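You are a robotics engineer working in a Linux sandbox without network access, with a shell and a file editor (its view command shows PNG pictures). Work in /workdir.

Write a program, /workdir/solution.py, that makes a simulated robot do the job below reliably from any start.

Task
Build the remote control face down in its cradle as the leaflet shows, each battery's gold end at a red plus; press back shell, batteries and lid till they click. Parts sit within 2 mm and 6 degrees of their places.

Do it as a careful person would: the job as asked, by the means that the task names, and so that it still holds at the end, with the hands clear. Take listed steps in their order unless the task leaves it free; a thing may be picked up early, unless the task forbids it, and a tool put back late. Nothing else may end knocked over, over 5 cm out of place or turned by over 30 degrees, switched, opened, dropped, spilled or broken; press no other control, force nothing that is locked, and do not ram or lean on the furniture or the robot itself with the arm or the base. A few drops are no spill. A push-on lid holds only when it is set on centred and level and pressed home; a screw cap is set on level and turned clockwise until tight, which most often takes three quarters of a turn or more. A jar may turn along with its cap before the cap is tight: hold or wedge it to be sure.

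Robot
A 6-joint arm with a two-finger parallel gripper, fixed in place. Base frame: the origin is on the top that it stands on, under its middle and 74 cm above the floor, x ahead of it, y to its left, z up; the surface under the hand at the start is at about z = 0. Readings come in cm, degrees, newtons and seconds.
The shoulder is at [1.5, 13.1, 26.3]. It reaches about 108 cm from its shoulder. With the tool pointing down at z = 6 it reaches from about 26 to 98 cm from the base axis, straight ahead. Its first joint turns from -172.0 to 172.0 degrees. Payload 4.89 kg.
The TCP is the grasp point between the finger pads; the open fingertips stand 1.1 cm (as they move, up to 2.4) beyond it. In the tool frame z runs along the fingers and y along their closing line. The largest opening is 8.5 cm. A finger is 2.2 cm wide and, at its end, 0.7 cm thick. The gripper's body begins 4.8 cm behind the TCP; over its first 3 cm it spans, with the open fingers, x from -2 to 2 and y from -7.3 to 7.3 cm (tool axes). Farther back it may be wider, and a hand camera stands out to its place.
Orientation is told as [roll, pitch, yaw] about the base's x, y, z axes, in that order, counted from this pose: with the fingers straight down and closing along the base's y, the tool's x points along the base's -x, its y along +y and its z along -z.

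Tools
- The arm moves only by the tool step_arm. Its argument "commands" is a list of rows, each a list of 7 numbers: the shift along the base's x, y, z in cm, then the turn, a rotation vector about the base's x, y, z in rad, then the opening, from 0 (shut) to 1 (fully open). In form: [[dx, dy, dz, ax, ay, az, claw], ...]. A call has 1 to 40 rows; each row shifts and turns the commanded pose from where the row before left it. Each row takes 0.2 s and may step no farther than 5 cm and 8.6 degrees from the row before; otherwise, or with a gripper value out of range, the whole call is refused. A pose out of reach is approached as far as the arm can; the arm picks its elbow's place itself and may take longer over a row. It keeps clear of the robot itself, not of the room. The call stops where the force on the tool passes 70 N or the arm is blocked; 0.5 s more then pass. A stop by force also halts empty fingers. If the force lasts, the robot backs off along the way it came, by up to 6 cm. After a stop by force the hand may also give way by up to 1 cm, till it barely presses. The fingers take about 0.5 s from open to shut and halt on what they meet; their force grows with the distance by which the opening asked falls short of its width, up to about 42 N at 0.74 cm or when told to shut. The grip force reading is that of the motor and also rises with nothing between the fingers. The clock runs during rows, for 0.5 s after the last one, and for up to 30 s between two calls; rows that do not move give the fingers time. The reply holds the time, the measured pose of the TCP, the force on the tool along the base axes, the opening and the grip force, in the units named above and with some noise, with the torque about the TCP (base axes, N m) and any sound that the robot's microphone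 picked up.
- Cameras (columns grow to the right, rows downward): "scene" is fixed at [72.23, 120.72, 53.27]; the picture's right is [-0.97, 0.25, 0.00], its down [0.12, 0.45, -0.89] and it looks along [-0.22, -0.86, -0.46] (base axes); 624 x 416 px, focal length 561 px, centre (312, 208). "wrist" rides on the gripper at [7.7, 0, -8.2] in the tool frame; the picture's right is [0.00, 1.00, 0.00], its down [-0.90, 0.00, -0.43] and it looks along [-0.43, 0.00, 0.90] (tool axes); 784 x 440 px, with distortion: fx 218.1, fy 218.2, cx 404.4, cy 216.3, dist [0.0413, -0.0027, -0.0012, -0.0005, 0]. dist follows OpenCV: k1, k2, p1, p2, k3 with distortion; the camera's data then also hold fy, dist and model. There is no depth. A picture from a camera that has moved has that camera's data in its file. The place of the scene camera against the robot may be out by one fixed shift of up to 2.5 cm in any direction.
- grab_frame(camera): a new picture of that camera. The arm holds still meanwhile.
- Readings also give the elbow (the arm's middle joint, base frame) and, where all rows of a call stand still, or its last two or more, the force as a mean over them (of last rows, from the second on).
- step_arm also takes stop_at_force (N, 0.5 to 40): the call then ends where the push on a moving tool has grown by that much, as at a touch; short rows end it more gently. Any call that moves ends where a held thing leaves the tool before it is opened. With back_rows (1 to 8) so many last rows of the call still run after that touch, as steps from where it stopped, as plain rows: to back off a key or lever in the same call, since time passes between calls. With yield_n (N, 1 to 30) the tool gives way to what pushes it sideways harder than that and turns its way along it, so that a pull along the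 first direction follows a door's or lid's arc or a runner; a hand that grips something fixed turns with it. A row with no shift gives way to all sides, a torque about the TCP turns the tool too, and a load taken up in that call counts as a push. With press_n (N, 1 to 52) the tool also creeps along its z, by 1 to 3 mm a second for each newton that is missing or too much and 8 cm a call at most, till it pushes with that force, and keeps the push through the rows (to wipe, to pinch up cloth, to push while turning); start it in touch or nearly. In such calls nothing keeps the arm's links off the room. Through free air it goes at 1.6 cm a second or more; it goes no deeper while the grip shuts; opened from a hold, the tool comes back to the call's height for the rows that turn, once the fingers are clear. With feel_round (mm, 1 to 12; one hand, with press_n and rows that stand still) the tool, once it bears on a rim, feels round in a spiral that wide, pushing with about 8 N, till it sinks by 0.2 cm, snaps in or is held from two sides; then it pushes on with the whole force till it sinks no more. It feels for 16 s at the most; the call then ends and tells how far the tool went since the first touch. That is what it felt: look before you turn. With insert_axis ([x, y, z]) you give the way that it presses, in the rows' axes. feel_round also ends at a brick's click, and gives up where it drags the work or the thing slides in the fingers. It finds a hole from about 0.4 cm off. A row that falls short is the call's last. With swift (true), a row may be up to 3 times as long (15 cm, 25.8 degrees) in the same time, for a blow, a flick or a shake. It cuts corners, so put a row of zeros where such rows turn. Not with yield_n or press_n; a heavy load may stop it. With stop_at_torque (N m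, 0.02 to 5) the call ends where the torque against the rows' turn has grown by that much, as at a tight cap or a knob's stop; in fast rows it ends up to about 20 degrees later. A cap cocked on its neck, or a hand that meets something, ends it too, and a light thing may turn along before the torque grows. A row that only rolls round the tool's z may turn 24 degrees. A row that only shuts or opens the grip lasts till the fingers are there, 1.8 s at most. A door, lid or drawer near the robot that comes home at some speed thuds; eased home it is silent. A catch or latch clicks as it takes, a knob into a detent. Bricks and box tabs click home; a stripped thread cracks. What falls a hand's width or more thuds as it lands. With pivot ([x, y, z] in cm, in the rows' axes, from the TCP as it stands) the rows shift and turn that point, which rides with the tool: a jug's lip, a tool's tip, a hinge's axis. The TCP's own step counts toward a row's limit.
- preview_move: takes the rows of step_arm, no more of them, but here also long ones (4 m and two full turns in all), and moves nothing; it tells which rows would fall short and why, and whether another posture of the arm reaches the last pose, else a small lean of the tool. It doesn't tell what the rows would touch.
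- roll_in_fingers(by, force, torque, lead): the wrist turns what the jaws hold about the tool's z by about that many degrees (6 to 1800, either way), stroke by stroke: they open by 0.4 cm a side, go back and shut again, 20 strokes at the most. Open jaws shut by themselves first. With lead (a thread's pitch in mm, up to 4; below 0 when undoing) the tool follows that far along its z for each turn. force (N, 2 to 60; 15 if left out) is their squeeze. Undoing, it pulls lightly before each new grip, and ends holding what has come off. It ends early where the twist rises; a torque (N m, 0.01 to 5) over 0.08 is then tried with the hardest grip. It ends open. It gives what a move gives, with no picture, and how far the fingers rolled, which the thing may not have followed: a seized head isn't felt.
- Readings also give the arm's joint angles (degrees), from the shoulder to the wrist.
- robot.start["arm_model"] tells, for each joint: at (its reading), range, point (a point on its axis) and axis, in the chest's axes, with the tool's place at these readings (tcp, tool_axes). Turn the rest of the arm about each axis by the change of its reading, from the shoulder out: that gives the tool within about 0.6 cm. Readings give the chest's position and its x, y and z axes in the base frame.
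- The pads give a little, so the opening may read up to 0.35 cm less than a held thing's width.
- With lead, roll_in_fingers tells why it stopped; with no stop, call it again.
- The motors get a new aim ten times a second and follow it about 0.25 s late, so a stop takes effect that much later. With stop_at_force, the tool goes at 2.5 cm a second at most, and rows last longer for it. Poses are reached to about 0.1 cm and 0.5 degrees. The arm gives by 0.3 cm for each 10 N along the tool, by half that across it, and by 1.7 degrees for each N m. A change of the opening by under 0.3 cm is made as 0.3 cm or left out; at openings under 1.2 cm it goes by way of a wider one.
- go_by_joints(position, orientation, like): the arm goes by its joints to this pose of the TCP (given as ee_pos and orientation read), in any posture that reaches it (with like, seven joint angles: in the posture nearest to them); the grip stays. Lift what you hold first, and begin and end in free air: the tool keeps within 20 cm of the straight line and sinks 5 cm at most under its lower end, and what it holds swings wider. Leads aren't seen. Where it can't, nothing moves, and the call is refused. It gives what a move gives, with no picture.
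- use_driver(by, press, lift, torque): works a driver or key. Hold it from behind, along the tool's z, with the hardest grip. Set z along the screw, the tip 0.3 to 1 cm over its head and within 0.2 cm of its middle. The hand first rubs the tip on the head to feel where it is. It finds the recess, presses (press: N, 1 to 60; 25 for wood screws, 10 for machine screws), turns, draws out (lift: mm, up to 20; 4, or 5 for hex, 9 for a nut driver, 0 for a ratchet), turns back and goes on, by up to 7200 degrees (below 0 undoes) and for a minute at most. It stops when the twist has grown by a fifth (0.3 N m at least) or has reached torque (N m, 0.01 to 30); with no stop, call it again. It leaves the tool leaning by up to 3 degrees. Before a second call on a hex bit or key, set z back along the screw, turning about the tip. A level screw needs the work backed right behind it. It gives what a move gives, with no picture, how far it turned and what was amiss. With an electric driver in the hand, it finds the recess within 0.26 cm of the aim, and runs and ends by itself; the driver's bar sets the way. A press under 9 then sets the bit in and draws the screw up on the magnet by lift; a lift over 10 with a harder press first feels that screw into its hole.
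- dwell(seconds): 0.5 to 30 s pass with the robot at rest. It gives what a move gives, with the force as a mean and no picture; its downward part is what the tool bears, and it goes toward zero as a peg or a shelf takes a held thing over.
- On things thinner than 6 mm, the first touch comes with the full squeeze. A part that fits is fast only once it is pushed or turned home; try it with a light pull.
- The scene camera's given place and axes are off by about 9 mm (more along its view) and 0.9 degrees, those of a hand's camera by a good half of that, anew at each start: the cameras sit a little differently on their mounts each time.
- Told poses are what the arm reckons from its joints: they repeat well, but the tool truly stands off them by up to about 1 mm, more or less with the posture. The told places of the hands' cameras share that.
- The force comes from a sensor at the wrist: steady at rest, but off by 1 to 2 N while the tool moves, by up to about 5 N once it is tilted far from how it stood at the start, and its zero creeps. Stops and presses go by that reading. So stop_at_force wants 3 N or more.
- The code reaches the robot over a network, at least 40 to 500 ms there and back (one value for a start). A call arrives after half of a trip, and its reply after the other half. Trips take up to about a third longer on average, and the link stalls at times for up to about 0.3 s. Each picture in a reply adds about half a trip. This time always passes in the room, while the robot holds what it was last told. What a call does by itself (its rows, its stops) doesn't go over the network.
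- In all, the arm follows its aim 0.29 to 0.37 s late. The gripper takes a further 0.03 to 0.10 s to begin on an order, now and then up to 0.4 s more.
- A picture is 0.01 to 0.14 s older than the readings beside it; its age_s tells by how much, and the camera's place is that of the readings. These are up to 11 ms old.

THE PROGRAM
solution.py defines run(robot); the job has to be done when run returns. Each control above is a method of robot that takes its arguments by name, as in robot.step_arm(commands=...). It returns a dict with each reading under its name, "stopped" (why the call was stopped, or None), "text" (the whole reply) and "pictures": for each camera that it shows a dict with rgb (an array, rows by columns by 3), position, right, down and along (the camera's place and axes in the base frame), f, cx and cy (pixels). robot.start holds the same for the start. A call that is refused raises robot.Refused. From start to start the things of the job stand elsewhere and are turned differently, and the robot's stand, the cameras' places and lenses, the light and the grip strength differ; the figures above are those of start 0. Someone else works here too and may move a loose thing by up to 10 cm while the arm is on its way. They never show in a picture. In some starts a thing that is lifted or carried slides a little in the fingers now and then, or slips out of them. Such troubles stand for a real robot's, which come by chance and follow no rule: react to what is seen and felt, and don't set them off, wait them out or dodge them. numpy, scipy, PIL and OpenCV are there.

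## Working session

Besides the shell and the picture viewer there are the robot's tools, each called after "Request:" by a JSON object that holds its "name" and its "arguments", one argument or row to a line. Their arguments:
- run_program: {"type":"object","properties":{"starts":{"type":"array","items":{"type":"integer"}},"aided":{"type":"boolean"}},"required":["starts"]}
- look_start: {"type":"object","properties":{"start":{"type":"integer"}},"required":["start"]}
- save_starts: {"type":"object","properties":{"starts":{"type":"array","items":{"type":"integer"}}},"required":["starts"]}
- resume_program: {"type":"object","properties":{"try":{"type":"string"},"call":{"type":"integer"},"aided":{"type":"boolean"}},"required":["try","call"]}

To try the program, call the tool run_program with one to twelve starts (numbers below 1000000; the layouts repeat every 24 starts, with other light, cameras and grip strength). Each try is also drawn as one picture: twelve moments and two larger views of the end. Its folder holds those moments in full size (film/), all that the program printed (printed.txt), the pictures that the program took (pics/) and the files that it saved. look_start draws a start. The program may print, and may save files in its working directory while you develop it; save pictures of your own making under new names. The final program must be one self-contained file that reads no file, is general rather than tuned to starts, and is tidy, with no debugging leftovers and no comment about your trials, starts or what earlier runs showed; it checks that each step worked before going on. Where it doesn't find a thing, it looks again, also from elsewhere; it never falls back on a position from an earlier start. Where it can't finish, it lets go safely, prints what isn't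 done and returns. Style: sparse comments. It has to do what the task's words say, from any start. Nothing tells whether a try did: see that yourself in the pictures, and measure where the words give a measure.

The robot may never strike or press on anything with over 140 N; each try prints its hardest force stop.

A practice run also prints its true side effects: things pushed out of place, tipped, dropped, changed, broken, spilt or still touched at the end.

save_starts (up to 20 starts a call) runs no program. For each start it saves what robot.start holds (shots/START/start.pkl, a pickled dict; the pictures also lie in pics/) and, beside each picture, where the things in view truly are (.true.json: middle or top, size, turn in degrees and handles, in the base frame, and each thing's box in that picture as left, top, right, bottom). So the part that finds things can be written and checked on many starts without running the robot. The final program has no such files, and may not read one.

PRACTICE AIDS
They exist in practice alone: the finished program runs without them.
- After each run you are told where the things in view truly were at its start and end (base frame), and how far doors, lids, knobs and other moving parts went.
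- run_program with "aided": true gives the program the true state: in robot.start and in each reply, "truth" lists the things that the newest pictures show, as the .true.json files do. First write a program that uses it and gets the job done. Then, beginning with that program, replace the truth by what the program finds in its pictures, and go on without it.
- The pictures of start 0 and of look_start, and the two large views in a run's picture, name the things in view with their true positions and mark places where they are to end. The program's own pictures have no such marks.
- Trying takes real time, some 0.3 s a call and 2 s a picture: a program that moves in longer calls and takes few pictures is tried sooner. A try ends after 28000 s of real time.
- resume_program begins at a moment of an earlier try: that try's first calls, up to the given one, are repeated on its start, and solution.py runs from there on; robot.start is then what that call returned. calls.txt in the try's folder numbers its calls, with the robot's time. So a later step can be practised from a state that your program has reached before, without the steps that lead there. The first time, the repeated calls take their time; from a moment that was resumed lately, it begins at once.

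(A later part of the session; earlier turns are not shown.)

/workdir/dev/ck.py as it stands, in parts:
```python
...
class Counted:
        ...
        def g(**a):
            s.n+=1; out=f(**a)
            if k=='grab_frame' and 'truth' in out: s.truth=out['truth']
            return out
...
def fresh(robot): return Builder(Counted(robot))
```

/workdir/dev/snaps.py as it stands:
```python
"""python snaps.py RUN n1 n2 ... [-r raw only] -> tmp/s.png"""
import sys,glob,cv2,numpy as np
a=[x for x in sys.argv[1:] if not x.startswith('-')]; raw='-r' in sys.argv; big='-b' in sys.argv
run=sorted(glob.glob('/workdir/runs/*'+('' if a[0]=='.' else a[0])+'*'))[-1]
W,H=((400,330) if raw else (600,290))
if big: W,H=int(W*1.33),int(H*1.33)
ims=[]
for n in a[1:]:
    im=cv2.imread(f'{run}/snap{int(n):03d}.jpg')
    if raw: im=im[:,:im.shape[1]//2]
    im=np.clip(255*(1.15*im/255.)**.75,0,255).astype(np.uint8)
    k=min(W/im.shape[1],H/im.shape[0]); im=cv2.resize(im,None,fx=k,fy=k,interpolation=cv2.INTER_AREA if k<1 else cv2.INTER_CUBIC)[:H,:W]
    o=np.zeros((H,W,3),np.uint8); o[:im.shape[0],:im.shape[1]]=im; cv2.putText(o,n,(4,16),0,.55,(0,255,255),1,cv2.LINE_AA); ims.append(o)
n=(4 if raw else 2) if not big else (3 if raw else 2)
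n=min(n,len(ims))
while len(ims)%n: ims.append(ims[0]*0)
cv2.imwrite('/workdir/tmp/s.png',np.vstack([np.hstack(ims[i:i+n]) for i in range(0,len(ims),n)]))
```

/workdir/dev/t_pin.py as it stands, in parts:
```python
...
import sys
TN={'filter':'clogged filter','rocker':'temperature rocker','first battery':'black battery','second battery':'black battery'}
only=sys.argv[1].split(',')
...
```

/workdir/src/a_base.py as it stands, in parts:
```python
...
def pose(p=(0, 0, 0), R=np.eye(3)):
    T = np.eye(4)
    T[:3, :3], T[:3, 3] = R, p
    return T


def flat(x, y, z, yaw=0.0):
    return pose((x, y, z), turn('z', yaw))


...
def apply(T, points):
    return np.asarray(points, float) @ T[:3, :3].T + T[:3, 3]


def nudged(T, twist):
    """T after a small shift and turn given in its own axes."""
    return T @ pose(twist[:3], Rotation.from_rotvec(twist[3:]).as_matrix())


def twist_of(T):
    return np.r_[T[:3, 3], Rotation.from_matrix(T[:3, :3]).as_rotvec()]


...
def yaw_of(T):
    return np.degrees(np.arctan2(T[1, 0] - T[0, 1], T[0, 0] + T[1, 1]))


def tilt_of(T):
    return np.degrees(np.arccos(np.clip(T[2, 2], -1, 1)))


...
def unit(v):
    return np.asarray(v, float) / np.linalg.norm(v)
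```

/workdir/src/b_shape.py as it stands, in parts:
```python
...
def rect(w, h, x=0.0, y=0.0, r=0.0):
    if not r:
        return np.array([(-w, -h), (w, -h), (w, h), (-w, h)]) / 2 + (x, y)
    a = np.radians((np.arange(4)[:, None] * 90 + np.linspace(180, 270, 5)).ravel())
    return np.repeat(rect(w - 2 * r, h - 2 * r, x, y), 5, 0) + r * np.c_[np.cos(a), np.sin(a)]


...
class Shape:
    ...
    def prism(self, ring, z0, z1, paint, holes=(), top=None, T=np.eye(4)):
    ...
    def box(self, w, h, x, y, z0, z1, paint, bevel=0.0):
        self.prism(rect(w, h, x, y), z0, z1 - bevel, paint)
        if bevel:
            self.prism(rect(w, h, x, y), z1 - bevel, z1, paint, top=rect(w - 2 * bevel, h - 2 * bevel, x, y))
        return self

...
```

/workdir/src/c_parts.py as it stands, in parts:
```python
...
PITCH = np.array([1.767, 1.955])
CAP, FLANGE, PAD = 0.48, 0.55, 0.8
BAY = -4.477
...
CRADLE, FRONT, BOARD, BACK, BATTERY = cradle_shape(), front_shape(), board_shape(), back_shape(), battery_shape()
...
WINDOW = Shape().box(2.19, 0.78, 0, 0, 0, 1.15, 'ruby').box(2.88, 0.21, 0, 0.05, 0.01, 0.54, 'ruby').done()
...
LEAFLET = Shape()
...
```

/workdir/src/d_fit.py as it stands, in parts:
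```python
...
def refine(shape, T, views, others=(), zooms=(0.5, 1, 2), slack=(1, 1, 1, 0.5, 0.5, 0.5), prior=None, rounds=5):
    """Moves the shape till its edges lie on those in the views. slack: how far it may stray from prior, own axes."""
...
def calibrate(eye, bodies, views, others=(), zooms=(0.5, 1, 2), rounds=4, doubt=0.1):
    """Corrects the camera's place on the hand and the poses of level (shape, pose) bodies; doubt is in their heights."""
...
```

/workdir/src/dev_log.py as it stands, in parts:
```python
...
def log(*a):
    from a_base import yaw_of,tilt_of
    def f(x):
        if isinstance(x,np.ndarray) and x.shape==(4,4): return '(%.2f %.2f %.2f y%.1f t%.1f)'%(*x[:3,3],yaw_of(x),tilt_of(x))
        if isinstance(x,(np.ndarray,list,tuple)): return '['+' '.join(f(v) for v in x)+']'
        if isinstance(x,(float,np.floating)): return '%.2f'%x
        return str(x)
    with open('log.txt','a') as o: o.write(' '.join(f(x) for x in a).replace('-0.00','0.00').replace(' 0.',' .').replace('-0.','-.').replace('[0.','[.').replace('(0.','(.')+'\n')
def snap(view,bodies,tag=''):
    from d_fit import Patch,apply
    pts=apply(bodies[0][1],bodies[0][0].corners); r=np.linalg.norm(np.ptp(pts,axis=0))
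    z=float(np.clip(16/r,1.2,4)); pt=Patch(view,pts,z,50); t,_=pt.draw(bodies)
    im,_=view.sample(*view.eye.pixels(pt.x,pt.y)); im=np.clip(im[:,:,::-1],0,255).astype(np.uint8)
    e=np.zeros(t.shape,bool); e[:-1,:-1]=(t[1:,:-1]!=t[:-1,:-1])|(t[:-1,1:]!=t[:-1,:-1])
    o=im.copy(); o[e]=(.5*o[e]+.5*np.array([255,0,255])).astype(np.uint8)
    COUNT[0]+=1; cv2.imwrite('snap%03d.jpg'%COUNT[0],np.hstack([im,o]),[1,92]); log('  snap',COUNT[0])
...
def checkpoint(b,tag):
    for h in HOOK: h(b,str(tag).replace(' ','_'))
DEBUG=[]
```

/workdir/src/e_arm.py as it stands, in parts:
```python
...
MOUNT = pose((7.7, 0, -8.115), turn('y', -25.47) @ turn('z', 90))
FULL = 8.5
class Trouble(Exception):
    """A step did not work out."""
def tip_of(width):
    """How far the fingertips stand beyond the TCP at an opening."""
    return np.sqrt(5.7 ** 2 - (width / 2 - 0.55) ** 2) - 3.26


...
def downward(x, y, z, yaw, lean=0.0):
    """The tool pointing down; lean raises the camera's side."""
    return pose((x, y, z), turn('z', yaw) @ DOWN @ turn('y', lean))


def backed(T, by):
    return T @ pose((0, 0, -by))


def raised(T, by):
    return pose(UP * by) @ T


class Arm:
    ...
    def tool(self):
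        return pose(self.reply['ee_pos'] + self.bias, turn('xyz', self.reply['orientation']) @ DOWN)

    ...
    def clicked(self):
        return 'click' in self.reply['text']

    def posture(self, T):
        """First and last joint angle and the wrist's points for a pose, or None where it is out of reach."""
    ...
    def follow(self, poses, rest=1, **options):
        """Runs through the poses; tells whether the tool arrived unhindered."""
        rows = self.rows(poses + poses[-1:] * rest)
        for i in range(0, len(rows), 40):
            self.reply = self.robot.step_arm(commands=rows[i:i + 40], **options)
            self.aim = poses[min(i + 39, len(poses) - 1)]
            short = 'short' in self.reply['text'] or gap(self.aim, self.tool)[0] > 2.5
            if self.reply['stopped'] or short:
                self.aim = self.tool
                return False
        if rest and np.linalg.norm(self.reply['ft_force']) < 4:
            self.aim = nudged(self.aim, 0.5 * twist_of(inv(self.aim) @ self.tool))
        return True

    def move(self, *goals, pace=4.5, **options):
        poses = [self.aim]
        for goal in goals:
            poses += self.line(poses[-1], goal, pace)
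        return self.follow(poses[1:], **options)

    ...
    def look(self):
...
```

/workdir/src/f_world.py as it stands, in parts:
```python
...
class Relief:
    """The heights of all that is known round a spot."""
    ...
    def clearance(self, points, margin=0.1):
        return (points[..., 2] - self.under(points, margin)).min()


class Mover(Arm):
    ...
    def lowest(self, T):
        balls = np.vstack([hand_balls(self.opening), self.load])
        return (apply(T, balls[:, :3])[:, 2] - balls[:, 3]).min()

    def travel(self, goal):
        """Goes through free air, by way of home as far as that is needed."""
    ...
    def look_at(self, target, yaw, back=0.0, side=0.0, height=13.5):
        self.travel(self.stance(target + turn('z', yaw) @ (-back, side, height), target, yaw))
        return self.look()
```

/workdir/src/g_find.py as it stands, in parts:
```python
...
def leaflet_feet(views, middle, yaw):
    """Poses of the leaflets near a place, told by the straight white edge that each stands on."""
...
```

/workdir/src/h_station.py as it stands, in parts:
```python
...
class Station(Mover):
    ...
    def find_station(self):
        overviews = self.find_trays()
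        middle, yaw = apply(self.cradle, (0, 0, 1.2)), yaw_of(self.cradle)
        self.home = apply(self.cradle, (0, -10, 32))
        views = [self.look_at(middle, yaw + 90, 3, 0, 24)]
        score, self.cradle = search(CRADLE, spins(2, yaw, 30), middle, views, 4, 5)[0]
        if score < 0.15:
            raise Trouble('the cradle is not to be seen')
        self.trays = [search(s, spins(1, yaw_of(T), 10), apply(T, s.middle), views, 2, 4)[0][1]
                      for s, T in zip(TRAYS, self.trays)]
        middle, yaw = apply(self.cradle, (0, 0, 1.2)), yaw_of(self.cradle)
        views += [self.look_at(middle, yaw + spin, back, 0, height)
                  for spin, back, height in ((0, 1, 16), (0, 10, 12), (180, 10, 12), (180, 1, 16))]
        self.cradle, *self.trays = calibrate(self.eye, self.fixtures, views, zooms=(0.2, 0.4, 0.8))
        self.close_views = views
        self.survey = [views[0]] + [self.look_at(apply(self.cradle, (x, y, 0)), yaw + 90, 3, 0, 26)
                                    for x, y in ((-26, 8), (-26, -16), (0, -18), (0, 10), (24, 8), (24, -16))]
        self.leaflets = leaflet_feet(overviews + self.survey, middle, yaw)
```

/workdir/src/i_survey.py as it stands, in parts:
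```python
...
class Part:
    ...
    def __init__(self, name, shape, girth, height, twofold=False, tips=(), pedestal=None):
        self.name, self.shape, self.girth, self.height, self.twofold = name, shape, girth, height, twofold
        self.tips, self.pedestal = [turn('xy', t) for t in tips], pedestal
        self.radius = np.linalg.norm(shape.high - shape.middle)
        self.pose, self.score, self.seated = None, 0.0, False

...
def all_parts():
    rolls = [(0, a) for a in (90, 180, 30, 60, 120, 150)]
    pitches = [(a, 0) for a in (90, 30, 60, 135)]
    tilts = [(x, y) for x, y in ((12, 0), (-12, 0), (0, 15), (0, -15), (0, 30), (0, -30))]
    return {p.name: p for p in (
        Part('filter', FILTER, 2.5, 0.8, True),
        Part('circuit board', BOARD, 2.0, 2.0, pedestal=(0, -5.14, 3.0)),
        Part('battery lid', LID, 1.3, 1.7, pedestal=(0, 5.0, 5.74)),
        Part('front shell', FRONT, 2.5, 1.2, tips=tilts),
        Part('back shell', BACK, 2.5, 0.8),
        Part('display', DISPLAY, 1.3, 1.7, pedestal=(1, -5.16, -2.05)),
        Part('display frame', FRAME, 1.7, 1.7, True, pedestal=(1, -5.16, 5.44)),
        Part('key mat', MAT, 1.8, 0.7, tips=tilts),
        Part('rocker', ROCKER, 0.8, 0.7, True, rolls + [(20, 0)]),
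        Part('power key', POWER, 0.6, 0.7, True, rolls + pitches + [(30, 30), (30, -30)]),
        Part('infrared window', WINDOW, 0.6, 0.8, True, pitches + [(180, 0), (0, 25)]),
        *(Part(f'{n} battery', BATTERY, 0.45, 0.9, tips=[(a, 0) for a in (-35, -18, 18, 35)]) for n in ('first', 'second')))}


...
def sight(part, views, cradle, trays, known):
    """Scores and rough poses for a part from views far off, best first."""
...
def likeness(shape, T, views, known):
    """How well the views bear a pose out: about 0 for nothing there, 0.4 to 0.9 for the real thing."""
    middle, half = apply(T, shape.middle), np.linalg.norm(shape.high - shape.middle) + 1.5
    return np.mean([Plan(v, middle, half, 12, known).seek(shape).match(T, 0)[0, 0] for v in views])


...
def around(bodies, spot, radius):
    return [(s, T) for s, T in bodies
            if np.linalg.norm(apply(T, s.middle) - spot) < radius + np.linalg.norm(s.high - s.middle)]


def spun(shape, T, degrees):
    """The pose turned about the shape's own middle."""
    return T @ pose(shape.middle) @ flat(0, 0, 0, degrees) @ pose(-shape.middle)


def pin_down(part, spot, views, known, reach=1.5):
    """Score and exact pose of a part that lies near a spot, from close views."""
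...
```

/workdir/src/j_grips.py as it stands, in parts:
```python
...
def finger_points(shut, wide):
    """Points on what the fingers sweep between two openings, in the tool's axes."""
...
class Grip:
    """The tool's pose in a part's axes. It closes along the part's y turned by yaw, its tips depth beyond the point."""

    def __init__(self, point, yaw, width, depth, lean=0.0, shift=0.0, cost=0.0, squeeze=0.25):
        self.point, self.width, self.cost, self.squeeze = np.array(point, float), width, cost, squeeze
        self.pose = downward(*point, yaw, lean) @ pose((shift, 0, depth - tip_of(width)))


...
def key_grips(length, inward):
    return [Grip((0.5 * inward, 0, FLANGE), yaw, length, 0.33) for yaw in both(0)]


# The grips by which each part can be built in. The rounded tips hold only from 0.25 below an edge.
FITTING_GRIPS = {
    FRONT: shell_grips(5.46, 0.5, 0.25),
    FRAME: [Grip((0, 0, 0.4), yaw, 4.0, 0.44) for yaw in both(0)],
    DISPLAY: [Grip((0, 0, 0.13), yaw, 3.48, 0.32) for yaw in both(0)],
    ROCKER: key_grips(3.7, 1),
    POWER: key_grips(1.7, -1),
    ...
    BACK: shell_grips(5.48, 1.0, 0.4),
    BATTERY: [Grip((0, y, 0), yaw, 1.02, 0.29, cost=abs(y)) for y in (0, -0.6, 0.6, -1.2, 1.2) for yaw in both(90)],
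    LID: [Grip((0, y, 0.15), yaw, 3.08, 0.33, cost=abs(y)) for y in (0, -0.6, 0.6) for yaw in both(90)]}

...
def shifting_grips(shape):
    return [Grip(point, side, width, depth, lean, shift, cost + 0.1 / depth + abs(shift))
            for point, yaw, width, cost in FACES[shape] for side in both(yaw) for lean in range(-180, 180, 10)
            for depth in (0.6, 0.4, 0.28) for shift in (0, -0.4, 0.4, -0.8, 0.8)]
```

```bash
cd /workdir; cp -r src tmp/src_021; python - <<'E'
def sub(f,a,b):
    s=open('src/'+f).read(); assert a in s,(f,a); open('src/'+f,'w').write(s.replace(a,b))
sub('c_parts.py','''0, 0.12, 'black', [rect(3.55, 3.07)]) \\
    .prism(rect(4.36, 4.0), 0.12, 0.4,''','''0, 0.05, 'black', [rect(3.55, 3.07)]) \\
    .prism(rect(4.36, 4.0), 0.05, 0.36,''')
sub('c_parts.py','''box(3.87, 3.48, 0, 0, 0, 0.13, 'grey').box(3.87, 2.87, 0, 0.305, 0.13, 0.27, 'white') \\
    .box(3.58, 0.5, 0, -1.43, 0.13, 0.27, 'pink')''','''box(3.87, 3.48, 0, 0, 0.05, 0.18, 'grey').box(3.87, 2.87, 0, 0.305, 0.18, 0.32, 'white') \\
    .box(3.58, 0.5, 0, -1.43, 0.18, 0.32, 'pink')''')
sub('e_arm.py',"** 2) - 3.26","** 2) - 3.21 - max(0.045 - width / 60, 0)")
sub('h_station.py','''        self.survey = [views[0]] + [self.look_at(apply(self.cradle, (x, y, 0)), yaw + 90, 3, 0, 26)
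                                    for x, y in ((-26, 8), (-26, -16), (0, -18), (0, 10), (24, 8), (24, -16))]
        self.leaflets = leaflet_feet(overviews + self.survey, middle, yaw)
''','''        self.survey = [views[0]] + self.look_round()
        self.leaflets = leaflet_feet(overviews + self.survey, middle, yaw)

    def look_round(self, spin=90, spread=1.0):
        return [self.look_at(apply(self.cradle, (spread * x, spread * y, 0)), yaw_of(self.cradle) + spin, 3, 0, 26)
                for x, y in ((-26, 8), (-26, -16), (0, -18), (0, 10), (24, 8), (24, -16))]
''')
sub('j_grips.py','''shift=0.0, cost=0.0, squeeze=0.25):
        self.point, self.width, self.cost, self.squeeze = np.array(point, float), width, cost, squeeze''','''shift=0.0, cost=0.0):
        self.point, self.width, self.cost = np.array(point, float), width, cost''')
sub('j_grips.py','''yaw, length, 0.33) for''','''yaw, length, 0.48) for''')
sub('j_grips.py','''0.5 * inward''','''0.45 * inward''')
sub('j_grips.py','''only from 0.25 below''','''only from 0.35 below''')
sub('j_grips.py','''Grip((0, 0, 0.4), yaw, 4.0, 0.44)''','''Grip((0, 0, 0.38), yaw, 4.0, 0.5)''')
sub('j_grips.py','''Grip((0, 0, 0.13), yaw, 3.48, 0.32)''','''Grip((0, 0, 0.18), yaw, 3.48, 0.39)''')
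sub('j_grips.py','''yaw, 1.02, 0.29,''','''yaw, 1.02, 0.35,''')
sub('j_grips.py','''yaw, 3.08, 0.33,''','''yaw, 3.08, 0.43,''')
sub('j_grips.py','''(0.6, 0.4, 0.28)''','''(0.6, 0.42, 0.34)''')
E
cat > src/k_hands.py <<'E'
from j_grips import *  # dev


# ---------------------------------------------------------------- picking and placing

LEVEL = (1, 1, 1e-4, 1e-4, 1e-4, 1)


class Hands(Station):
    """Finds, takes and sets down parts."""

    def __init__(self, robot):
        super().__init__(robot)
        self.parts, self.held, self.hold = all_parts(), None, None

    def scene(self, *without):
        parts = [p for p in self.parts.values() if p.pose is not None and p not in without and p is not self.held]
        return self.fixtures + [(LEAFLET, T) for T in self.leaflets] + [(p.shape, p.pose) for p in parts]

    def near(self, part):
        return around(self.scene(part), part.middle, part.radius + 2)

    def take_stock(self):
        """Rough places of the loose parts. The shells look alike and may lie on each other, so both orders are tried."""
        def spot(part):
            part.pose = None
            part.sightings = [f for f in sight(part, self.survey, self.cradle, self.trays, self.scene()) if f[0] > 0.1]
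            score, part.pose = part.sightings[0] if part.sightings else (0.0, None)
            return score

        loose = [p for p in self.parts.values() if not p.seated]
        for part in loose:
            part.pose = None
        front, back = self.parts['front shell'], self.parts['back shell']
        scores = {}
        for part in loose:
            scores[part] = spot(part)
            if part is back and front in loose:
                first = [(p.sightings, p.pose) for p in (front, back)]
                front.pose = None
                if spot(back) + spot(front) < scores[front] + scores[back]:
                    (front.sightings, front.pose), (back.sightings, back.pose) = first
        log('stock', [(p.name[:9], p.sightings[0][0] if p.sightings else None) for p in loose])  # dev

    def inspect(self, part, spot):
        """Looks closely for the part round a spot; tells whether it is there."""
        height = 15 if part.radius > 5 else 12.5
        views = [self.look_at(spot, yaw_of(self.cradle) + 90, back, side, height)
                 for back, side in ((2.5, -5.5), (9, 0), (2.5, 5.5))]
        hidden = [self.parts['back shell']] if part.shape is FRONT else []
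        score, T = pin_down(part, spot, views, self.scene(part, *hidden), 8 if part.radius > 7 else 1.5)
        log('inspect', part.name, score, T)  # dev
        snap(views[1], [(part.shape, T)])  # dev
        if score > 0.3:
            part.pose, part.views = T, views
            part.pose = levelled(part, views, self.near(part))
        return score > 0.3

    def locate(self, part):
        self.opening = FULL
        if part.pose is not None and self.inspect(part, part.middle):
            return
        for spin, spread in ((90, 1.0), (0, 1.3)):
            self.survey = self.look_round(spin, spread)
            self.take_stock()
            if any(self.inspect(part, apply(T, part.shape.middle)) for _, T in part.sightings[:3]):
                return
        raise Trouble(f'the {part.name} is not to be found')

    def choose(self, part, seat):
        """The best grip that takes the part as it lies and can bring it to its seat, or None."""
        relief, best = Relief(self.scene(part), part.middle), (np.inf, None)
        for grip in FITTING_GRIPS[part.shape]:
            for spin in (0, 180) if part.twofold else (0,):
                T = spun(part.shape, part.pose, spin) @ grip.pose
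                if grip.cost >= best[0] or T[2, 2] > -0.4:
                    continue
                wide, cost = self.approach(T, grip.width, relief)
                cost += grip.cost + self.awkward(seat @ grip.pose, wide)
                if cost < best[0]:
                    best = cost, (grip, spin, wide)
        return best[1]

    def parking(self, part):
        """A free spot on the table, well within reach."""
        bodies = [(inv(T), s) for s, T in self.scene(part) if s is not LEAFLET]

        def merit(p):
            free = min(np.linalg.norm(q - np.clip(q, s.low, s.high)) for q, s in ((apply(B, p), s) for B, s in bodies))
            return min(free - part.radius, 8) - 0.2 * abs(np.linalg.norm((p - self.shoulder)[:2]) - 56)

        return max(apply(self.cradle, [(x, y, 0) for x in range(-28, 30, 3) for y in range(-28, -12, 3)]), key=merit)

    def choose_shift(self, part):
        """A grip for a part that lies badly, and the tool's pose for setting it down as upright as can be."""
        spot = self.parking(part)
        here, there = Relief(self.scene(part), part.middle), Relief(self.scene(part), spot, 24, 5)
        outward = np.degrees(np.arctan2(spot[1], spot[0]))
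        best = np.inf, None
        for grip in sorted(shifting_grips(part.shape), key=lambda g: g.cost):
            T = part.pose @ grip.pose
            if T[2, 2] > -0.5 or grip.cost > best[0]:
                continue
            wide, cost = self.approach(T, grip.width, here)
            cost += grip.cost + 3 * (1 + T[2, 2])
            if cost > best[0]:
                continue
            hold = inv(grip.pose)
            for lean in range(-40, 70, 5):
                tilt = tilt_of(downward(0, 0, 0, 0, lean) @ hold)
                price = cost + tilt / 15 + 4 * (tilt > 30) + 8 * (tilt > 97) + abs(lean) / 60
                for yaw in outward + np.array([90, -90, 0, 180]) if price < best[0] else ():
                    P = downward(0, 0, 0, yaw, lean)
                    P[:3, 3] = spot - apply(P @ hold, part.shape.middle)
                    P = raised(P, 0.05 - apply(P @ hold, part.shape.a)[:, 2].min())
                    drop = max(0.1 - there.clearance(apply(P, finger_points(grip.width, grip.width + 0.7))), 0)
                    P = raised(P, drop)
                    full = price + 2 * drop + self.awkward(P, wide)
                    if full < best[0]:
                        best = full, (grip, wide, P)
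        log('shift', best[0], best[1] and (part.pose @ best[1][0].pose, best[1][2], best[1][2] @ inv(best[1][0].pose)))  # dev
        return best[1]

    def shift(self, part):
        plan = self.choose_shift(part)
        if not plan:
            raise Trouble(f'there is no way to grip the {part.name}')
        grip, wide, goal = plan
        self.take(part, grip, 0, wide)
        self.set_down(goal)

    def set_down(self, goal):
        self.travel(raised(goal, HIGH))
        self.move(raised(goal, 0.9), pace=1.5)
        self.creep(goal, 4)
        self.let_go()

    def awkward(self, T, width):
        room = min(self.room(P, width) for P in (T, backed(T, 4), raised(T, 4)))
        return np.inf if room < 0.5 else 1 / room + abs(self.posture(T)[1]) / 300

    def approach(self, T, width, relief):
        """The opening with which to come to a grip, and a cost that tells how tight it is."""
        for cost, (spare, margin) in enumerate(((1.0, 0.3), (0.7, 0.2), (0.5, 0.1))):
            if relief.clearance(apply(T, finger_points(width, width + spare)), margin) > -0.04:
                return width + spare, cost + self.awkward(T, width + spare)
        return width, np.inf

    def settle(self, goal, within=0.025, tries=12):
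        """Goes to a pose as exactly as it can: each axis sticks by up to 0.1, anew after each excursion."""
        self.move(goal, pace=1.0, rest=2)
        for k in range(tries):
            off = goal[:3, 3] - self.tool[:3, 3]
            wrong = np.abs(off) > np.array([1, 1, 2]) * within * (1 + k / tries)
            if not wrong.any():
                break
            target = pose(np.where(wrong, goal[:3, 3], self.aim[:3, 3]), goal[:3, :3])
            away = wrong * (np.abs(off) < 0.07) * np.r_[np.sign(off[:2]), 1] * (0.13 + 0.025 * (k % 4))
            self.follow([pose(away) @ target] * 2 * int(away.any()) + [target])

    def creep(self, goal, force, pace=0.15):
        """Goes on by the way that is left to a pose, till the force grows; tells whether it got there."""
        way = goal[:3, 3] - self.tool[:3, 3]
        n = int(np.linalg.norm(way) / pace) + 1
        return self.follow([pose(way * k / n) @ self.aim for k in range(1, n + 1)], stop_at_force=force)

    def level_with(self, goal):
        for k in range(5):
            off = goal[2, 3] - self.tool[2, 3]
            if abs(off) < 0.035:
                break
            target = raised(self.aim, off)
            self.follow([raised(target, 0.14 + 0.03 * k)] * 2 + [target])

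    def look_over(self, over, offsets):
        """Views with the tool turned as it is to work, so that the arm's own errors drop out."""
        views = []
        for x, y in offsets:
            T = raised(over @ pose((x, y, 0)), 0.8 * bool(x or y))
            if self.room(T) > 0.5 and self.lowest(T) > 2:
                self.move(T)
                views.append(self.look())
        return views or [self.look()]

    def take(self, part, grip, spin, wide):
        """Grips the part and lifts it."""
        part.pose = spun(part.shape, part.pose, spin)
        over = backed(part.pose @ grip.pose, 3.2)
        self.opening = wide
        self.travel(raised(over, 1.5))
        views = self.look_over(over, ((0, 4), (0, -4), (-3, 0), (0, 0)))
        level = tilt_of(part.pose) < 0.5
        P = refine(part.shape, part.pose, views, self.near(part), zooms_for(part), LEVEL if level else (1, 1, 1, 1, 1, 1))
        score = likeness(part.shape, P, views[-1:], self.scene(part))
        log('take', part.name, score, P, *gap(P, part.pose))  # dev
        if score < 0.25 or gap(P, part.pose)[0] > 0.4:
            raise Trouble(f'the {part.name} has moved')
        part.pose = upright(part.shape, P)
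        goal = part.pose @ grip.pose
        self.settle(backed(goal, 1.0), 0.05, 3)
        grounded = level and goal[2, 2] < -0.999 and apply(grip.pose, (0, 0, tip_of(grip.width)))[2] < 0.1 \
            and not part.pedestal
        if grounded and not self.creep(raised(goal, -0.3 - tip_of(grip.width) + tip_of(wide)), 3, 0.12):
            rise = self.tool[2, 3] - tip_of(self.width) - part.pose[2, 3]
            log('ground', rise)  # dev
            if abs(rise) < 0.22:
                part.pose, goal = raised(part.pose, rise), raised(goal, rise)
        elif not grounded:
            self.creep(goal, 6, 0.25)
        if gap(goal, self.tool)[0] > 0.25 and self.tool[2, 3] > goal[2, 3]:
            raise Trouble(f'the fingers do not get round the {part.name}')
        self.level_with(goal)
        log('at grip', (inv(goal) @ self.tool)[:3, 3], self.reply['stopped'])  # dev
        if DEBUG: snap(self.look(), [(part.shape, part.pose)])  # dev
        self.grip(grip.width - 0.27)
        log('gripped', self.width, grip.width, self.reply['grip_force'], self.reply['ft_force'])  # dev
        if abs(self.width - grip.width) > 0.17 or self.reply['grip_force'] < 2.5:
            self.grip(wide)
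            raise Trouble(f'the {part.name} is not held')
        self.held, self.hold, self.origin = part, inv(self.tool) @ part.pose, self.tool
        self.hold[1, 3] -= apply(self.hold, grip.point)[1]
        self.load = np.c_[apply(self.hold, part.shape.corners), np.zeros(8)]
        self.move(raised(self.aim, 1.0), pace=0.5, rest=0)
        self.move(raised(self.aim, max(HIGH + 0.2 - self.lowest(self.aim), 1)), pace=2)

    def check_hold(self, others=()):
        """Measures how the part sits in the fingers."""
        part, view = self.held, self.look()
        if self.reply['grip_force'] < 1.5:
            self.held, self.load = None, np.zeros((0, 4))
            raise Trouble(f'the {part.name} has slipped out')
        axes = np.abs(self.hold[:3, :3].T)
        P = refine(part.shape, view.tool @ self.hold, [view], others, zooms_for(part),
                   np.r_[axes @ (0.15, 0.1, 1e-4), axes @ (1e-4, 1e-4, 0.05)])
        change = twist_of(inv(view.tool) @ P @ inv(self.hold))
        log('hold', likeness(part.shape, P, [view], []), change[3:] * 57.3, (inv(view.tool) @ P - self.hold)[:3, 3], self.width, self.reply['grip_force'])  # dev
        snap(view, [(part.shape, P)])  # dev
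        self.hold = nudged(self.hold, 0.5 * twist_of(inv(view.tool @ self.hold) @ P))

    def let_go(self):
        part, width = self.held, self.width
        part.pose = self.tool @ self.hold
        self.grip(self.opening + 0.34)
        self.grip(width + 0.5)
        self.held, self.load = None, np.zeros((0, 4))
        self.move(backed(self.aim, 0.8), pace=0.4, rest=0)
        self.move(backed(self.aim, 2.7), pace=2)


def zooms_for(part):
    return (1, 2) if part.radius < 5 else (0.6, 1.2)


def levelled(part, views, others):
    """The part's pose; what lies nearly level is taken to lie level."""
    T = upright(part.shape, part.pose)
    if tilt_of(T) > (1.2 if part.radius > 5 else 5.5):
        return T
    T = pose(apply(T, part.shape.middle)) @ flat(0, 0, 0, yaw_of(T)) @ pose(-part.shape.middle)
    return refine(part.shape, T, views, others, zooms_for(part)[1:], (1, 1, 1, 1e-4, 1e-4, 1))


def upright(shape, T):
    """A battery's pose with its own z as far up as it goes."""
    if shape is not BATTERY:
        return T
    x = unit(np.cross(T[:3, 1], UP))
    return pose(T[:3, 3], np.c_[x, T[:3, 1], np.cross(x, T[:3, 1])])
E
cat > src/l_job.py <<'E'
from k_hands import *  # dev


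# ---------------------------------------------------------------- the job

class Step:
    """A part, what it goes into and its seat there. rim: the height at which it may first meet something;
    floor: the least height for the fingertips; tops: points on it, with the tool's yaw, to feel or press it at."""

    def __init__(self, name, into, seat, rim, floor, *tops, clicks=False):
        self.name, self.into, self.seat, self.rim, self.floor, self.clicks = name, into, seat, rim, floor, clicks
        self.tops = [downward(*top) for top in tops]


STEPS = (
    Step('front shell', 'cradle', flat(0, 0, 1.6), 2.17, 0, (0, -5.5, 0.2, 90), (0, 5.5, 0.2, 90)),
    Step('display frame', 'front shell', flat(0, 5.0, 0.2), 0.66, 0.33, (0, 0, 0.115, 90)),
    Step('display', 'front shell', flat(0, 5.0, 0.315), 0.6, 0.63, (0, 0, 0.315, 90)),
    Step('rocker', 'front shell', flat(-PITCH[0], 0.963, -0.28), 0.46, 0.68, (0.3, 0, PAD, 90)),
    Step('power key', 'front shell', flat(PITCH[0], 1.941, -0.28), 0.46, 0.68, (-0.3, -0.3, PAD, 90)),
    Step('key mat', 'front shell', flat(0, -0.014, -0.28), 0.46, 0.68, (0.3, -1, PAD, 90)),
    Step('infrared window', 'front shell', flat(0, 7.715, 0.2), 0.94, 0.68, (0, 0.3, 1.15, 0)),
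    Step('circuit board', 'front shell', flat(0, 1.79, 0.65), 1.25, 0, (0, -3.9, 0.13, 90), (0, 3.5, 0.13, 0)),
    Step('back shell', 'front shell', flat(0, 0, 0.69), 1.35, 0, (0, 0, 1.6, 90), (0, 5.5, 1.6, 90), clicks=True),
    Step('first battery', 'back shell', flat(-0.71, BAY, 0.87, 180), 2.1, 1.65, (-0.3, 0, 0.51, 90), clicks=True),
    Step('second battery', 'back shell', flat(0.71, BAY, 0.87), 2.1, 1.65, (-0.3, 0, 0.51, 90), clicks=True),
    Step('battery lid', 'back shell', flat(0, BAY, 1.42), 1.6, 1.64, (0, 0, 0.15, 90), clicks=True))


class Builder(Hands):
    def base(self, step):
        return self.cradle if step.into == 'cradle' else self.parts[step.into].pose

    def seat(self, step):
        return self.base(step) @ step.seat

    def put(self, step):
        def tool_at(z):
            return self.base(step) @ raised(step.seat, z - step.seat[2, 3]) @ inv(self.hold)

        part = self.held
        self.travel(tool_at(step.rim + 3.5))
        self.move(tool_at(step.rim + 1.8), pace=1.5)
        self.check_hold(around(self.scene(), self.seat(step)[:3, 3], 6))
        tips = apply(step.seat @ inv(self.hold), (0, 0, tip_of(self.width)))[2]
        end = step.seat[2, 3] + max(step.floor - tips, -0.1)
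        self.settle(tool_at(max(step.rim + 0.15, end + 0.03)))
        if end < step.rim:
            self.creep(raised(self.tool, tool_at(end)[2, 3] - self.tool[2, 3]), 6)
            if self.tool[2, 3] > tool_at(end)[2, 3] + 0.3:
                log('stuck', self.tool[2, 3] - tool_at(end)[2, 3])  # dev
                self.follow([self.aim] * 2, rest=0, press_n=8, feel_round=3)
                log(self.reply['text'][:300])  # dev
                self.aim = self.tool
        snap(self.look(), [(part.shape, self.tool @ self.hold)])  # dev
        log('put', bool(self.reply['stopped']), inv(self.seat(step)) @ self.tool @ self.hold, end - step.seat[2, 3], self.reply['ft_force'])  # dev
        self.let_go()
        part.pose = self.seat(step)

    def sighted(self, step):
        """Where the part lies near its seat."""
        part = self.parts[step.name]
        self.opening = FULL
        over = raised(pose(self.seat(step)[:3, 3], self.aim[:3, :3]), 5.5)
        self.travel(over)
        views = self.look_over(over, ((-3, 3.5), (-3, -3.5), (-8, 0)))
        P = refine(part.shape, self.seat(step), views, self.near(part), zooms_for(part))
        log('sighted', part.name, likeness(part.shape, P, views, []), inv(self.seat(step)) @ P)  # dev
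        snap(views[-1], [(part.shape, P)])  # dev
        return P

    def touch(self, T, opening=0.0):
        """Brings the fingertips down on the point of a pose; gives how much higher than that they meet something."""
        self.opening = opening
        tips = min((backed(T @ flat(0, 0, 0, a), tip_of(opening)) for a in (0, 180)), key=lambda P: self.awkward(P, opening))
        if gap(self.aim, tips)[0] > 1.5:
            self.travel(raised(tips, 3))
        self.move(raised(tips, 0.9), pace=1.5, rest=2)
        self.creep(raised(tips, -0.5), 3, 0.12)
        log('touch', self.tool[2, 3] - tips[2, 3], self.reply['ft_force'])  # dev
        return self.tool[2, 3] - tips[2, 3]

    def back_off(self):
        self.move(raised(self.aim, 3.5), pace=1.5)
        self.aim = self.tool

    def press(self):
        """Presses harder and harder where the fingertips are; tells whether it clicked."""
        for force in (15, 30, 42, 52):
            self.follow([self.aim] * 8, rest=0, press_n=force)
            log('press', force, self.tool[2, 3] - self.aim[2, 3], self.reply['ft_force'], self.clicked)  # dev
            if self.clicked:
                log(self.reply['text'][:400])  # dev
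                return True
        return False

    def gauge(self):
        """Sets the camera right against the seated front shell, whose height is felt."""
        front = self.parts['front shell']
        rise = self.touch(front.pose @ downward(0, -5.5, 0.2, 90), 2.5)
        self.back_off()
        self.opening, views = FULL, []
        for yaw in (0, 180):
            for x, y, z in ((0, 2, 4.2), (0, -4, 7), (6, -3, 6), (7, 4, 4.2), (-2, 6, 5.5)):
                T = front.pose @ flat(0, y, 0, yaw) @ downward(x, 0, z, 0)
                if self.room(T) > 1:
                    self.travel(T)
                    views.append(self.look())
        old = self.eye.fix.copy()  # dev
        self.eye.fix = inv(MOUNT) @ pose((0, 0, -rise)) @ MOUNT @ self.eye.fix
        front.pose, = calibrate(self.eye, [(FRONT, raised(front.pose, rise))], views, self.fixtures, (0.6, 1.2, 1.2), doubt=1e-4)
        log('gauge', len(views), rise, twist_of(old) * (1, 1, 1, 57.3, 57.3, 57.3), twist_of(self.eye.fix) * (1, 1, 1, 57.3, 57.3, 57.3), front.pose)  # dev
        self.cradle, *self.trays = [refine(s, flat(*T[:2, 3], 0, yaw_of(T)), self.close_views, (), (0.4, 0.8), LEVEL)
                                    for s, T in self.fixtures]

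    def step(self, step):
        checkpoint(self, step.name)  # dev
        part = self.parts[step.name]
        self.locate(part)
        while not (plan := self.choose(part, self.seat(step))):
            self.shift(part)
            self.locate(part)
        if part.shape is WINDOW:
            grip, spin, wide = plan
            self.travel(raised(spun(WINDOW, part.pose, spin) @ grip.pose, 4.7))
            views = self.look_over(raised(self.aim, -1.5), ((0, 0), (-3, 0), (2, 0)))
            T, clear = outward(part.pose, views + part.views, self.near(part))
            log('outward', T, clear)  # dev
            part.pose = spun(WINDOW, part.pose, 180 * (gap(T, part.pose)[1] > 90))
            part.twofold = False
            plan = self.choose(part, self.seat(step))
        self.take(part, *plan)
        self.put(step)
        P = self.sighted(step)
        if part.radius > 7:
            part.pose = P
        if part.shape is FRONT:
            self.gauge()
        for top in step.tops:
            self.touch(self.seat(step) @ top if part.shape is not FRONT else part.pose @ top)
            if step.clicks:
                self.press()
                self.back_off()
                self.touch(self.seat(step) @ top)
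            self.back_off()
        if step.clicks:
            P = self.sighted(step)
            if part.radius > 7:
                part.pose = P
        part.seated = True

    def build(self):
        self.find_station()
        self.take_stock()
        for step in STEPS:
            self.step(step)


def run(robot):
    Builder(robot).build()
E
sed -i 's/self.pose, self.score, self.seated = None, 0.0, False/self.pose, self.seated, self.sightings, self.views = None, False, [], []/' src/i_survey.py
cat > solution.py <<'E'
import sys; sys.path[:0]=['/workdir/src','/workdir/dev']
from ck import *
def run(robot):
    fresh(robot).build()
E
```

```text
(no output)
```

Request:
{"name": "run_program", "arguments": {
  "starts": [216],
  "aided": true
}}

```text
start 216: the program ran to its end; ended at 984 s after 691 calls; force stops 0; side effects: none; picture: runs/027_start216/film.png
truly, at the start (base frame, cm): front shell middle [54.9, 52.3, 0.6], turned 115.0 degrees; display frame middle [75.5, 41.2, 1.7], turned -138.0 degrees; display middle [70.2, 46.4, 1.7], turned -133.0 degrees; key mat middle [49.6, -0.7, 0.4], turned -86.0 degrees; temperature rocker middle [45.6, 42.7, 0.4], turned -23.0 degrees; power key middle [86.7, 50.8, 0.4], turned 141.0 degrees; infrared window middle [29.1, 20.0, 0.6], turned 19.0 degrees; circuit board middle [50.6, 15.6, 2.1], turned -144.0 degrees; back shell middle [74.5, 57.9, 0.8], turned -119.0 degrees; black battery middle [40.7, 15.6, 1.5], turned 28.0 degrees; black battery middle [34.6, 29.8, 0.5], turned 65.0 degrees; battery lid middle [44.3, 7.2, 1.7], turned -142.0 degrees; filter cassette leaflet middle [34.1, -31.3, 13.3], turned -135.0 degrees; parts board middle [44.7, 14.8, 0.8], turned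 -142.0 degrees; remote control leaflet middle [76.6, 12.1, 13.3], turned -129.0 degrees; clogged filter middle [29.3, 5.4, 0.8], turned -45.0 degrees
truly, at the end (base frame, cm): front shell middle [55.8, 30.4, 2.2], turned -135.0 degrees; back shell middle [55.8, 30.4, 3.0], turned -135.0 degrees; battery lid middle [52.6, 33.6, 3.7], turned -135.0 degrees; parts board middle [67.9, 41.4, 0.8], turned -135.0 degrees; parts board middle [44.7, 14.8, 0.8], turned -142.0 degrees; remote control leaflet middle [76.6, 12.1, 13.3], turned -129.0 degrees; clogged filter middle [29.3, 5.4, 0.8], turned -45.0 degrees
```

```bash
cd /workdir; dev/L | cut -c1-330
```

```text
stock [[filter .63] [circuit b .95] [battery l .95] [front she .89] [back shel .83] [display .89] [display f .52] [key mat .56] [rocker .43] [power key .72] [infrared  .70] [first bat .48] [second ba .48]]
== checkpoint front_shell call 27
inspect front shell .93 (54.94 52.26 -.13 y115.1 t0.4) # 1
take front shell .85 (54.94 52.28 -.13 y115.1 t0.0) .02 .06
at grip [.07 .02 -.01] None
gripped 5.47 5.46 19.70 [-.40 .10 .50]
hold .68 [.00 -.01 -.11] [-.02 .01 .00] 5.47 20.50 # 2 # 3
put False (.01 .02 -.07 y-.0 t0.2) -.10 [-1.10 .20 2.90]
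sighted front shell .78 (.00 .02 -.07 y0.0 t0.4) # 4
touch .15 [-.30 .10 .90]
gauge 10 .15 [-.01 -.06 .35 .27 .72 .26] [.04 -.03 .20 .10 .50 .44] (55.84 30.42 1.60 y-134.9 t0.0)
touch -.02 [-.40 -.20 .80]
touch -.03 [-.30 .30 .60]
== checkpoint display_frame call 103
inspect display frame .65 (75.58 41.06 1.54 y42.1 t0.5) # 5
take display frame .59 (75.55 41.06 1.53 y-137.9 t0.0) .03 .05
at grip [-.01 .03 -.01] None
gripped 4.00 4.00 16.30 [-.10 .10 -.30]
hold .34 [.00 .00 -1.02] [.03 .04 .00] 4.00 16.10 # 6 # 7
put False (-.01 .04 .25 y-.0 t0.2) .20 [-.30 .30 .30]
sighted display frame .61 (.07 -.01 .01 y0.1 t1.4) # 8
touch -.05 [-.30 -.20 .50]
== checkpoint display call 154
inspect display .84 (70.27 46.39 1.52 y-132.8 t1.2) # 9
take display .82 (70.26 46.39 1.52 y-132.9 t0.0) .01 .01
at grip [-.03 -.02 -.02] None
gripped 3.47 3.48 15.70 [-.30 -.20 .30]
hold .50 [.00 .00 .34] [-.04 .03 .00] 3.47 16.30 # 10 # 11
put False (-.03 .02 .49 y0.0 t0.4) .49 [-.30 .20 -.10]
sighted display .78 (.07 -.06 -.01 y-.7 t0.9) # 12
touch -.06 [-.40 .30 .50]
== checkpoint rocker call 196
inspect rocker .71 (45.61 42.67 .01 y157.5 t0.8) # 13
take rocker .65 (45.62 42.67 .01 y158.0 t0.0) .00 .41
ground -.07
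at grip [.00 .05 -.01] None
gripped 3.64 3.70 7.50 [-.40 .40 .20]
hold .30 [.00 .00 -.12] [-.10 .01 .00] 3.64 7.60 # 14 # 15
put False (.00 .02 .98 y-.1 t0.1) .89 [-.60 .30 .10]
sighted rocker .62 (.04 -.02 .14 y-.4 t3.7) # 16
touch .02 [-.20 .10 .50]
== checkpoint power_key call 238
inspect power key .86 (86.77 50.65 .04 y-39.4 t1.1) # 17
shift 1.00 [(86.53 50.38 2.65 y50.9 t170.0) (36.50 46.40 2.70 y51.8 t170.0) (36.73 46.69 .09 y-38.2 t0.0)]
take power key .81 (86.75 50.63 .04 y-39.5 t0.0) .03 .40
at grip [-.02 .07 .00] None
gripped 1.44 1.44 21.00 [-.80 -.60 .00]
inspect power key .85 (36.82 46.72 .00 y-37.7 t0.8) # 18
take power key .87 (36.81 46.72 .00 y142.6 t0.0) .00 .34
ground -.05
at grip [.01 .00 .01] None
gripped 1.67 1.70 15.50 [-.90 .40 -.30]
hold .31 [.00 -.01 -2.74] [-.06 .01 .00] 1.67 15.70 # 19 # 20
put False (-.02 -.05 .95 y0.0 t0.2) .91 [-.50 .40 .20]
sighted power key .64 (.07 .02 .15 y-2.7 t3.5) # 21
touch .05 [-.20 -.10 .60]
== checkpoint key_mat call 307
inspect key mat .76 (49.55 -.77 -.05 y-85.7 t0.4) # 22
take key mat .69 (49.54 -.73 -.06 y-85.9 t0.0) .06 .26
ground .02
at grip [.02 -.03 -.01] None
gripped 5.60 5.60 13.90 [-1.10 -.10 -.30]
hold .21 [.00 -.01 .20] [.00 .03 .00] 5.60 14.60 # 23 # 24
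put False (.01 .00 .87 y0.3 t0.4) .87 [-.40 .40 -.50]
sighted key mat .53 (.07 -.02 .09 y-.3 t1.1) # 25
touch .04 [-.20 .10 .20]
== checkpoint infrared_window call 352
inspect infrared window .77 (29.10 19.95 .06 y18.6 t1.8) # 26
outward (29.09 19.96 .06 y18.7 t1.4) .03
take infrared window .79 (29.09 19.98 .07 y18.9 t0.0) .01 .29
at grip [-.01 -.04 -.04] None
gripped .79 .78 44.30 [-.30 .30 .20]
hold .12 [.00 .00 .83] [-.02 -.01 .00] .79 43.70 # 27 # 28
put False (-.04 -.03 .07 y-.2 t0.3) -.10 [-1.50 -.10 3.10]
sighted infrared window .59 (-.02 -.10 .08 y-.2 t2.8) # 29
touch .01 [-.70 .20 .70]
== checkpoint circuit_board call 405
inspect circuit board .84 (50.62 15.54 1.62 y-144.5 t0.4) # 30
take circuit board .65 (50.63 15.55 1.62 y-144.4 t0.0) .02 .10
at grip [-.04 .01 .01] None
gripped 1.21 1.18 23.40 [-.10 .60 .30]
hold .39 [.00 -.01 .15] [.01 .00 .00] 1.21 23.20 # 31 # 32
put False (-.08 .02 .05 y0.1 t0.3) -.10 [-.30 .40 1.60]
sighted circuit board .66 (-.16 .01 .13 y-.3 t3.1) # 33
touch .03 [-.60 .30 -.10]
touch -.02 [.10 .40 1.20]
== checkpoint back_shell call 450
inspect back shell .88 (74.58 57.79 .09 y-118.9 t0.2) # 34
take back shell .89 (74.59 57.81 .07 y-119.0 t0.0) .01 .03
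at grip [-.03 .04 .00] None
gripped 5.47 5.48 20.00 [-.20 .10 .20]
hold .56 [.00 -.03 -.05] [.02 .01 .00] 5.47 20.70 # 35
stuck .38
time_s: 698.4
ee_pos: [55.69, 30.46, 5.07]
orientation: [.1, .3, -46.5]
ft_force: [10.8, -3.4, 6.4]
mean force: [.19, .37, 6.17]
torque: [-.11, -.19, .01]
width: 5.53
grip_force: 21.4
joint angles: [18.1, 34.6, .0, 110.2, 144.7, 89.7, 64.6]
elbow: [28.7, 8.19, 61.3]
joints allow a turn about # 36
put False (.05 -.21 .12 y-1.6 t0.4) -.10 [10.80 -3.40 6.40]
sighted back shell .76 (.08 -.04 .08 y-.4 t0.0) # 37
touch .00 [-.40 .40 .30]
press 15 -.05 [-1.10 1.30 13.90] False
press 30 -.12 [-4.80 -.10 28.80] False
press 42 -.22 [-9.20 -1.60 41.40] False
press 52 -.23 [-9.30 -2.90 50.80] False
touch -.11 [-.40 .30 .50]
touch -.14 [-.10 .10 .60]
press 15 -.04 [-2.90 -.30 14.50] False
press 30 -.08 [-7.30 -3.00 31.10] False
press 42 -.09 [-10.20 -4.00 40.90] False
press 52 -.10 [-13.00 -4.80 51.00] False
touch -.15 [-.30 .30 .70]
sighted back shell .76 (.02 -.01 -.03 y-.3 t0.0) # 38
== checkpoint first_battery call 518
inspect first battery .67 (40.70 15.58 1.52 y30.4 t31.0) # 39
take first battery .72 (40.66 15.60 1.52 y29.2 t0.0) .01 .61
at grip [-.02 .05 -.02] None
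gripped 1.04 1.02 31.10 [-.20 .70 -.20]
hold .23 [.00 -.01 -1.14] [.04 .01 .00] 1.04 30.60 # 40 # 41
put False (.03 .02 1.08 y0.1 t0.3) 1.11 [-.40 .00 .30]
sighted first battery .20 (.16 .07 -.85 y-8.8 t50.9) # 42
touch .31 [-.40 .30 -.10]
press 15 -.45 [-1.00 1.60 13.70] False
press 30 -.47 [-6.10 -1.20 31.30] False
press 42 -.48 [-9.20 -2.80 41.40] False
press 52 -.49 [-12.80 -4.70 53.80] False
touch -.11 [-.20 .20 .60]
sighted first battery .53 (-.09 .10 -.04 y2.0 t28.4) # 43
== checkpoint second_battery call 575
inspect second battery .65 (34.63 29.70 .51 y66.7 t8.9) # 44
take second battery .69 (34.64 29.75 .56 y65.0 t0.0) .01 .58
at grip [-.03 .01 -.01] None
gripped 1.04 1.02 30.60 [-.70 .40 -.20]
hold .18 [.00 .00 -.05] [.01 -.01 .00] 1.04 31.10 # 45 # 46
put False (.02 -.04 1.15 y0.3 t0.2) 1.12 [-.40 .90 .00]
sighted second battery .27 (-.39 .11 -.82 y1.4 t78.5) # 47
touch .30 [-.20 .40 .20]
press 15 -.40 [-4.60 2.20 14.70] False
press 30 -.42 [-9.20 .20 29.70] False
press 42 -.45 [-10.10 .40 43.70] False
press 52 -.46 [-12.70 -1.10 53.60] False
touch -.08 [.10 .40 .60]
sighted second battery .46 (.18 .08 .28 y-2.2 t25.0) # 48
== checkpoint battery_lid call 635
inspect battery lid .86 (44.34 7.15 1.67 y-142.5 t1.6) # 49
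take battery lid .86 (44.30 7.13 1.69 y-142.5 t0.0) .01 .09
at grip [.02 .01 .03] None
gripped 3.08 3.08 16.20 [-.30 .70 .60]
hold .29 [.00 .00 -.64] [.01 -.01 .00] 3.08 16.60 # 50 # 51
put False (.02 .03 .59 y-.4 t0.3) .54 [-.20 .60 -.40]
sighted battery lid .30 (.07 .02 .17 y0.9 t2.7) # 52
touch .07 [.10 .70 .90]
press 15 -.07 [-1.40 -.90 14.70] False
press 30 -.19 [-6.80 -.10 29.80] False
press 42 -.21 [-9.20 -2.20 41.90] False
press 52 -.23 [-11.60 -3.40 51.70] False
touch -.02 [-.30 .60 .90]
sighted battery lid .30 (.06 .08 .19 y1.0 t6.1) # 53
```

View /workdir/runs/027_start216/film.png

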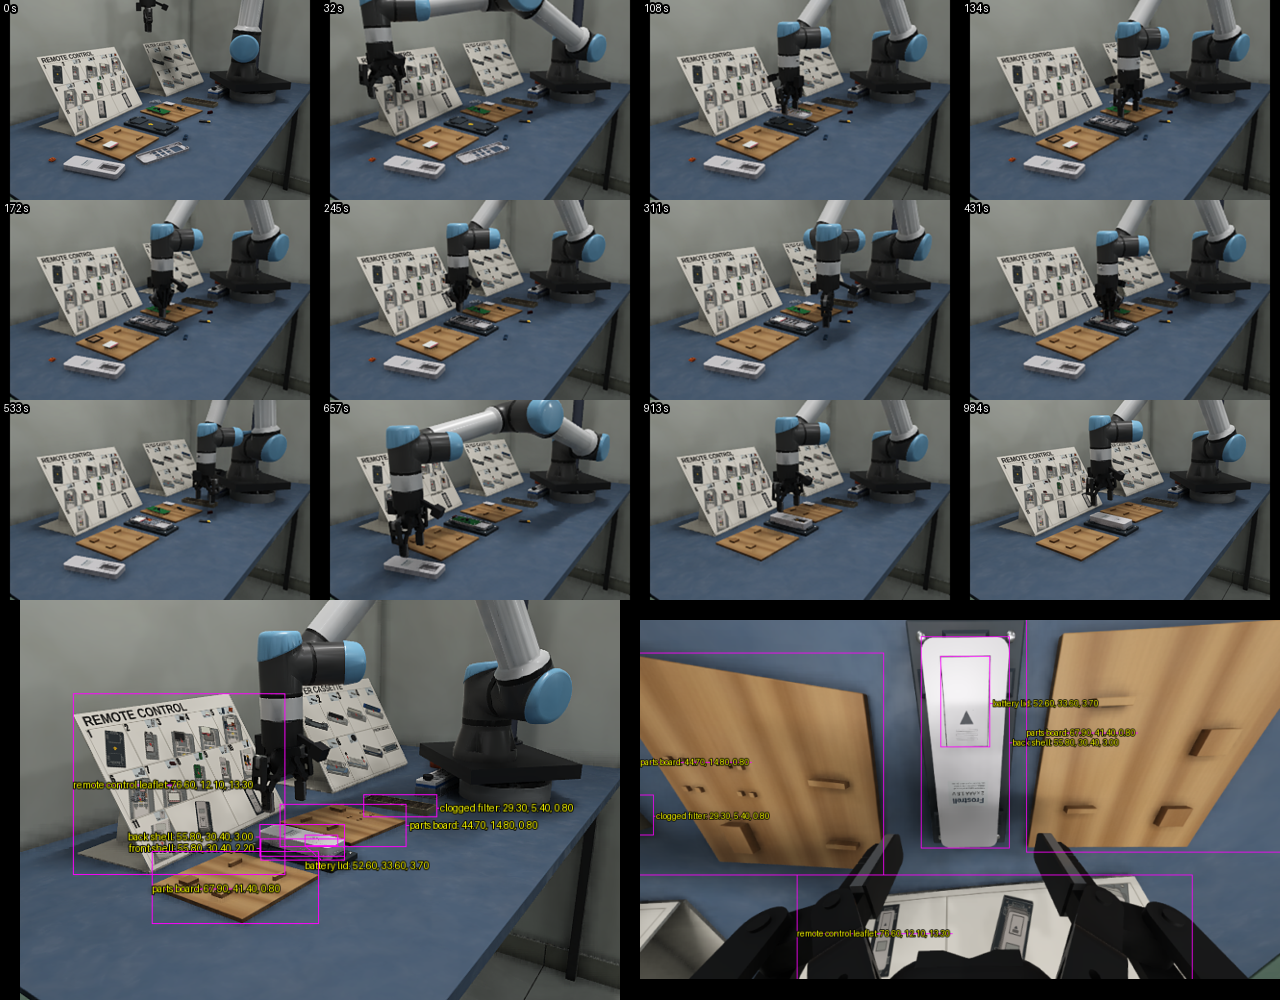

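```bash
cd /workdir; ls runs/027_start216 | grep -v snap; grep -n -i "click\|snap\|sound" runs/027_start216/calls.txt runs/027_start216/printed.txt | head; python dev/snaps.py . -r 8 12 25 29 33 38 42 43 47 48 52 53
```

```text
calls.txt
ck_back_shell.pkl
ck_battery_lid.pkl
ck_circuit_board.pkl
ck_display.pkl
ck_display_frame.pkl
ck_first_battery.pkl
ck_front_shell.pkl
ck_infrared_window.pkl
ck_key_mat.pkl
ck_power_key.pkl
ck_rocker.pkl
ck_second_battery.pkl
film
film.png
log.txt
pics
printed.txt
solution.py
```

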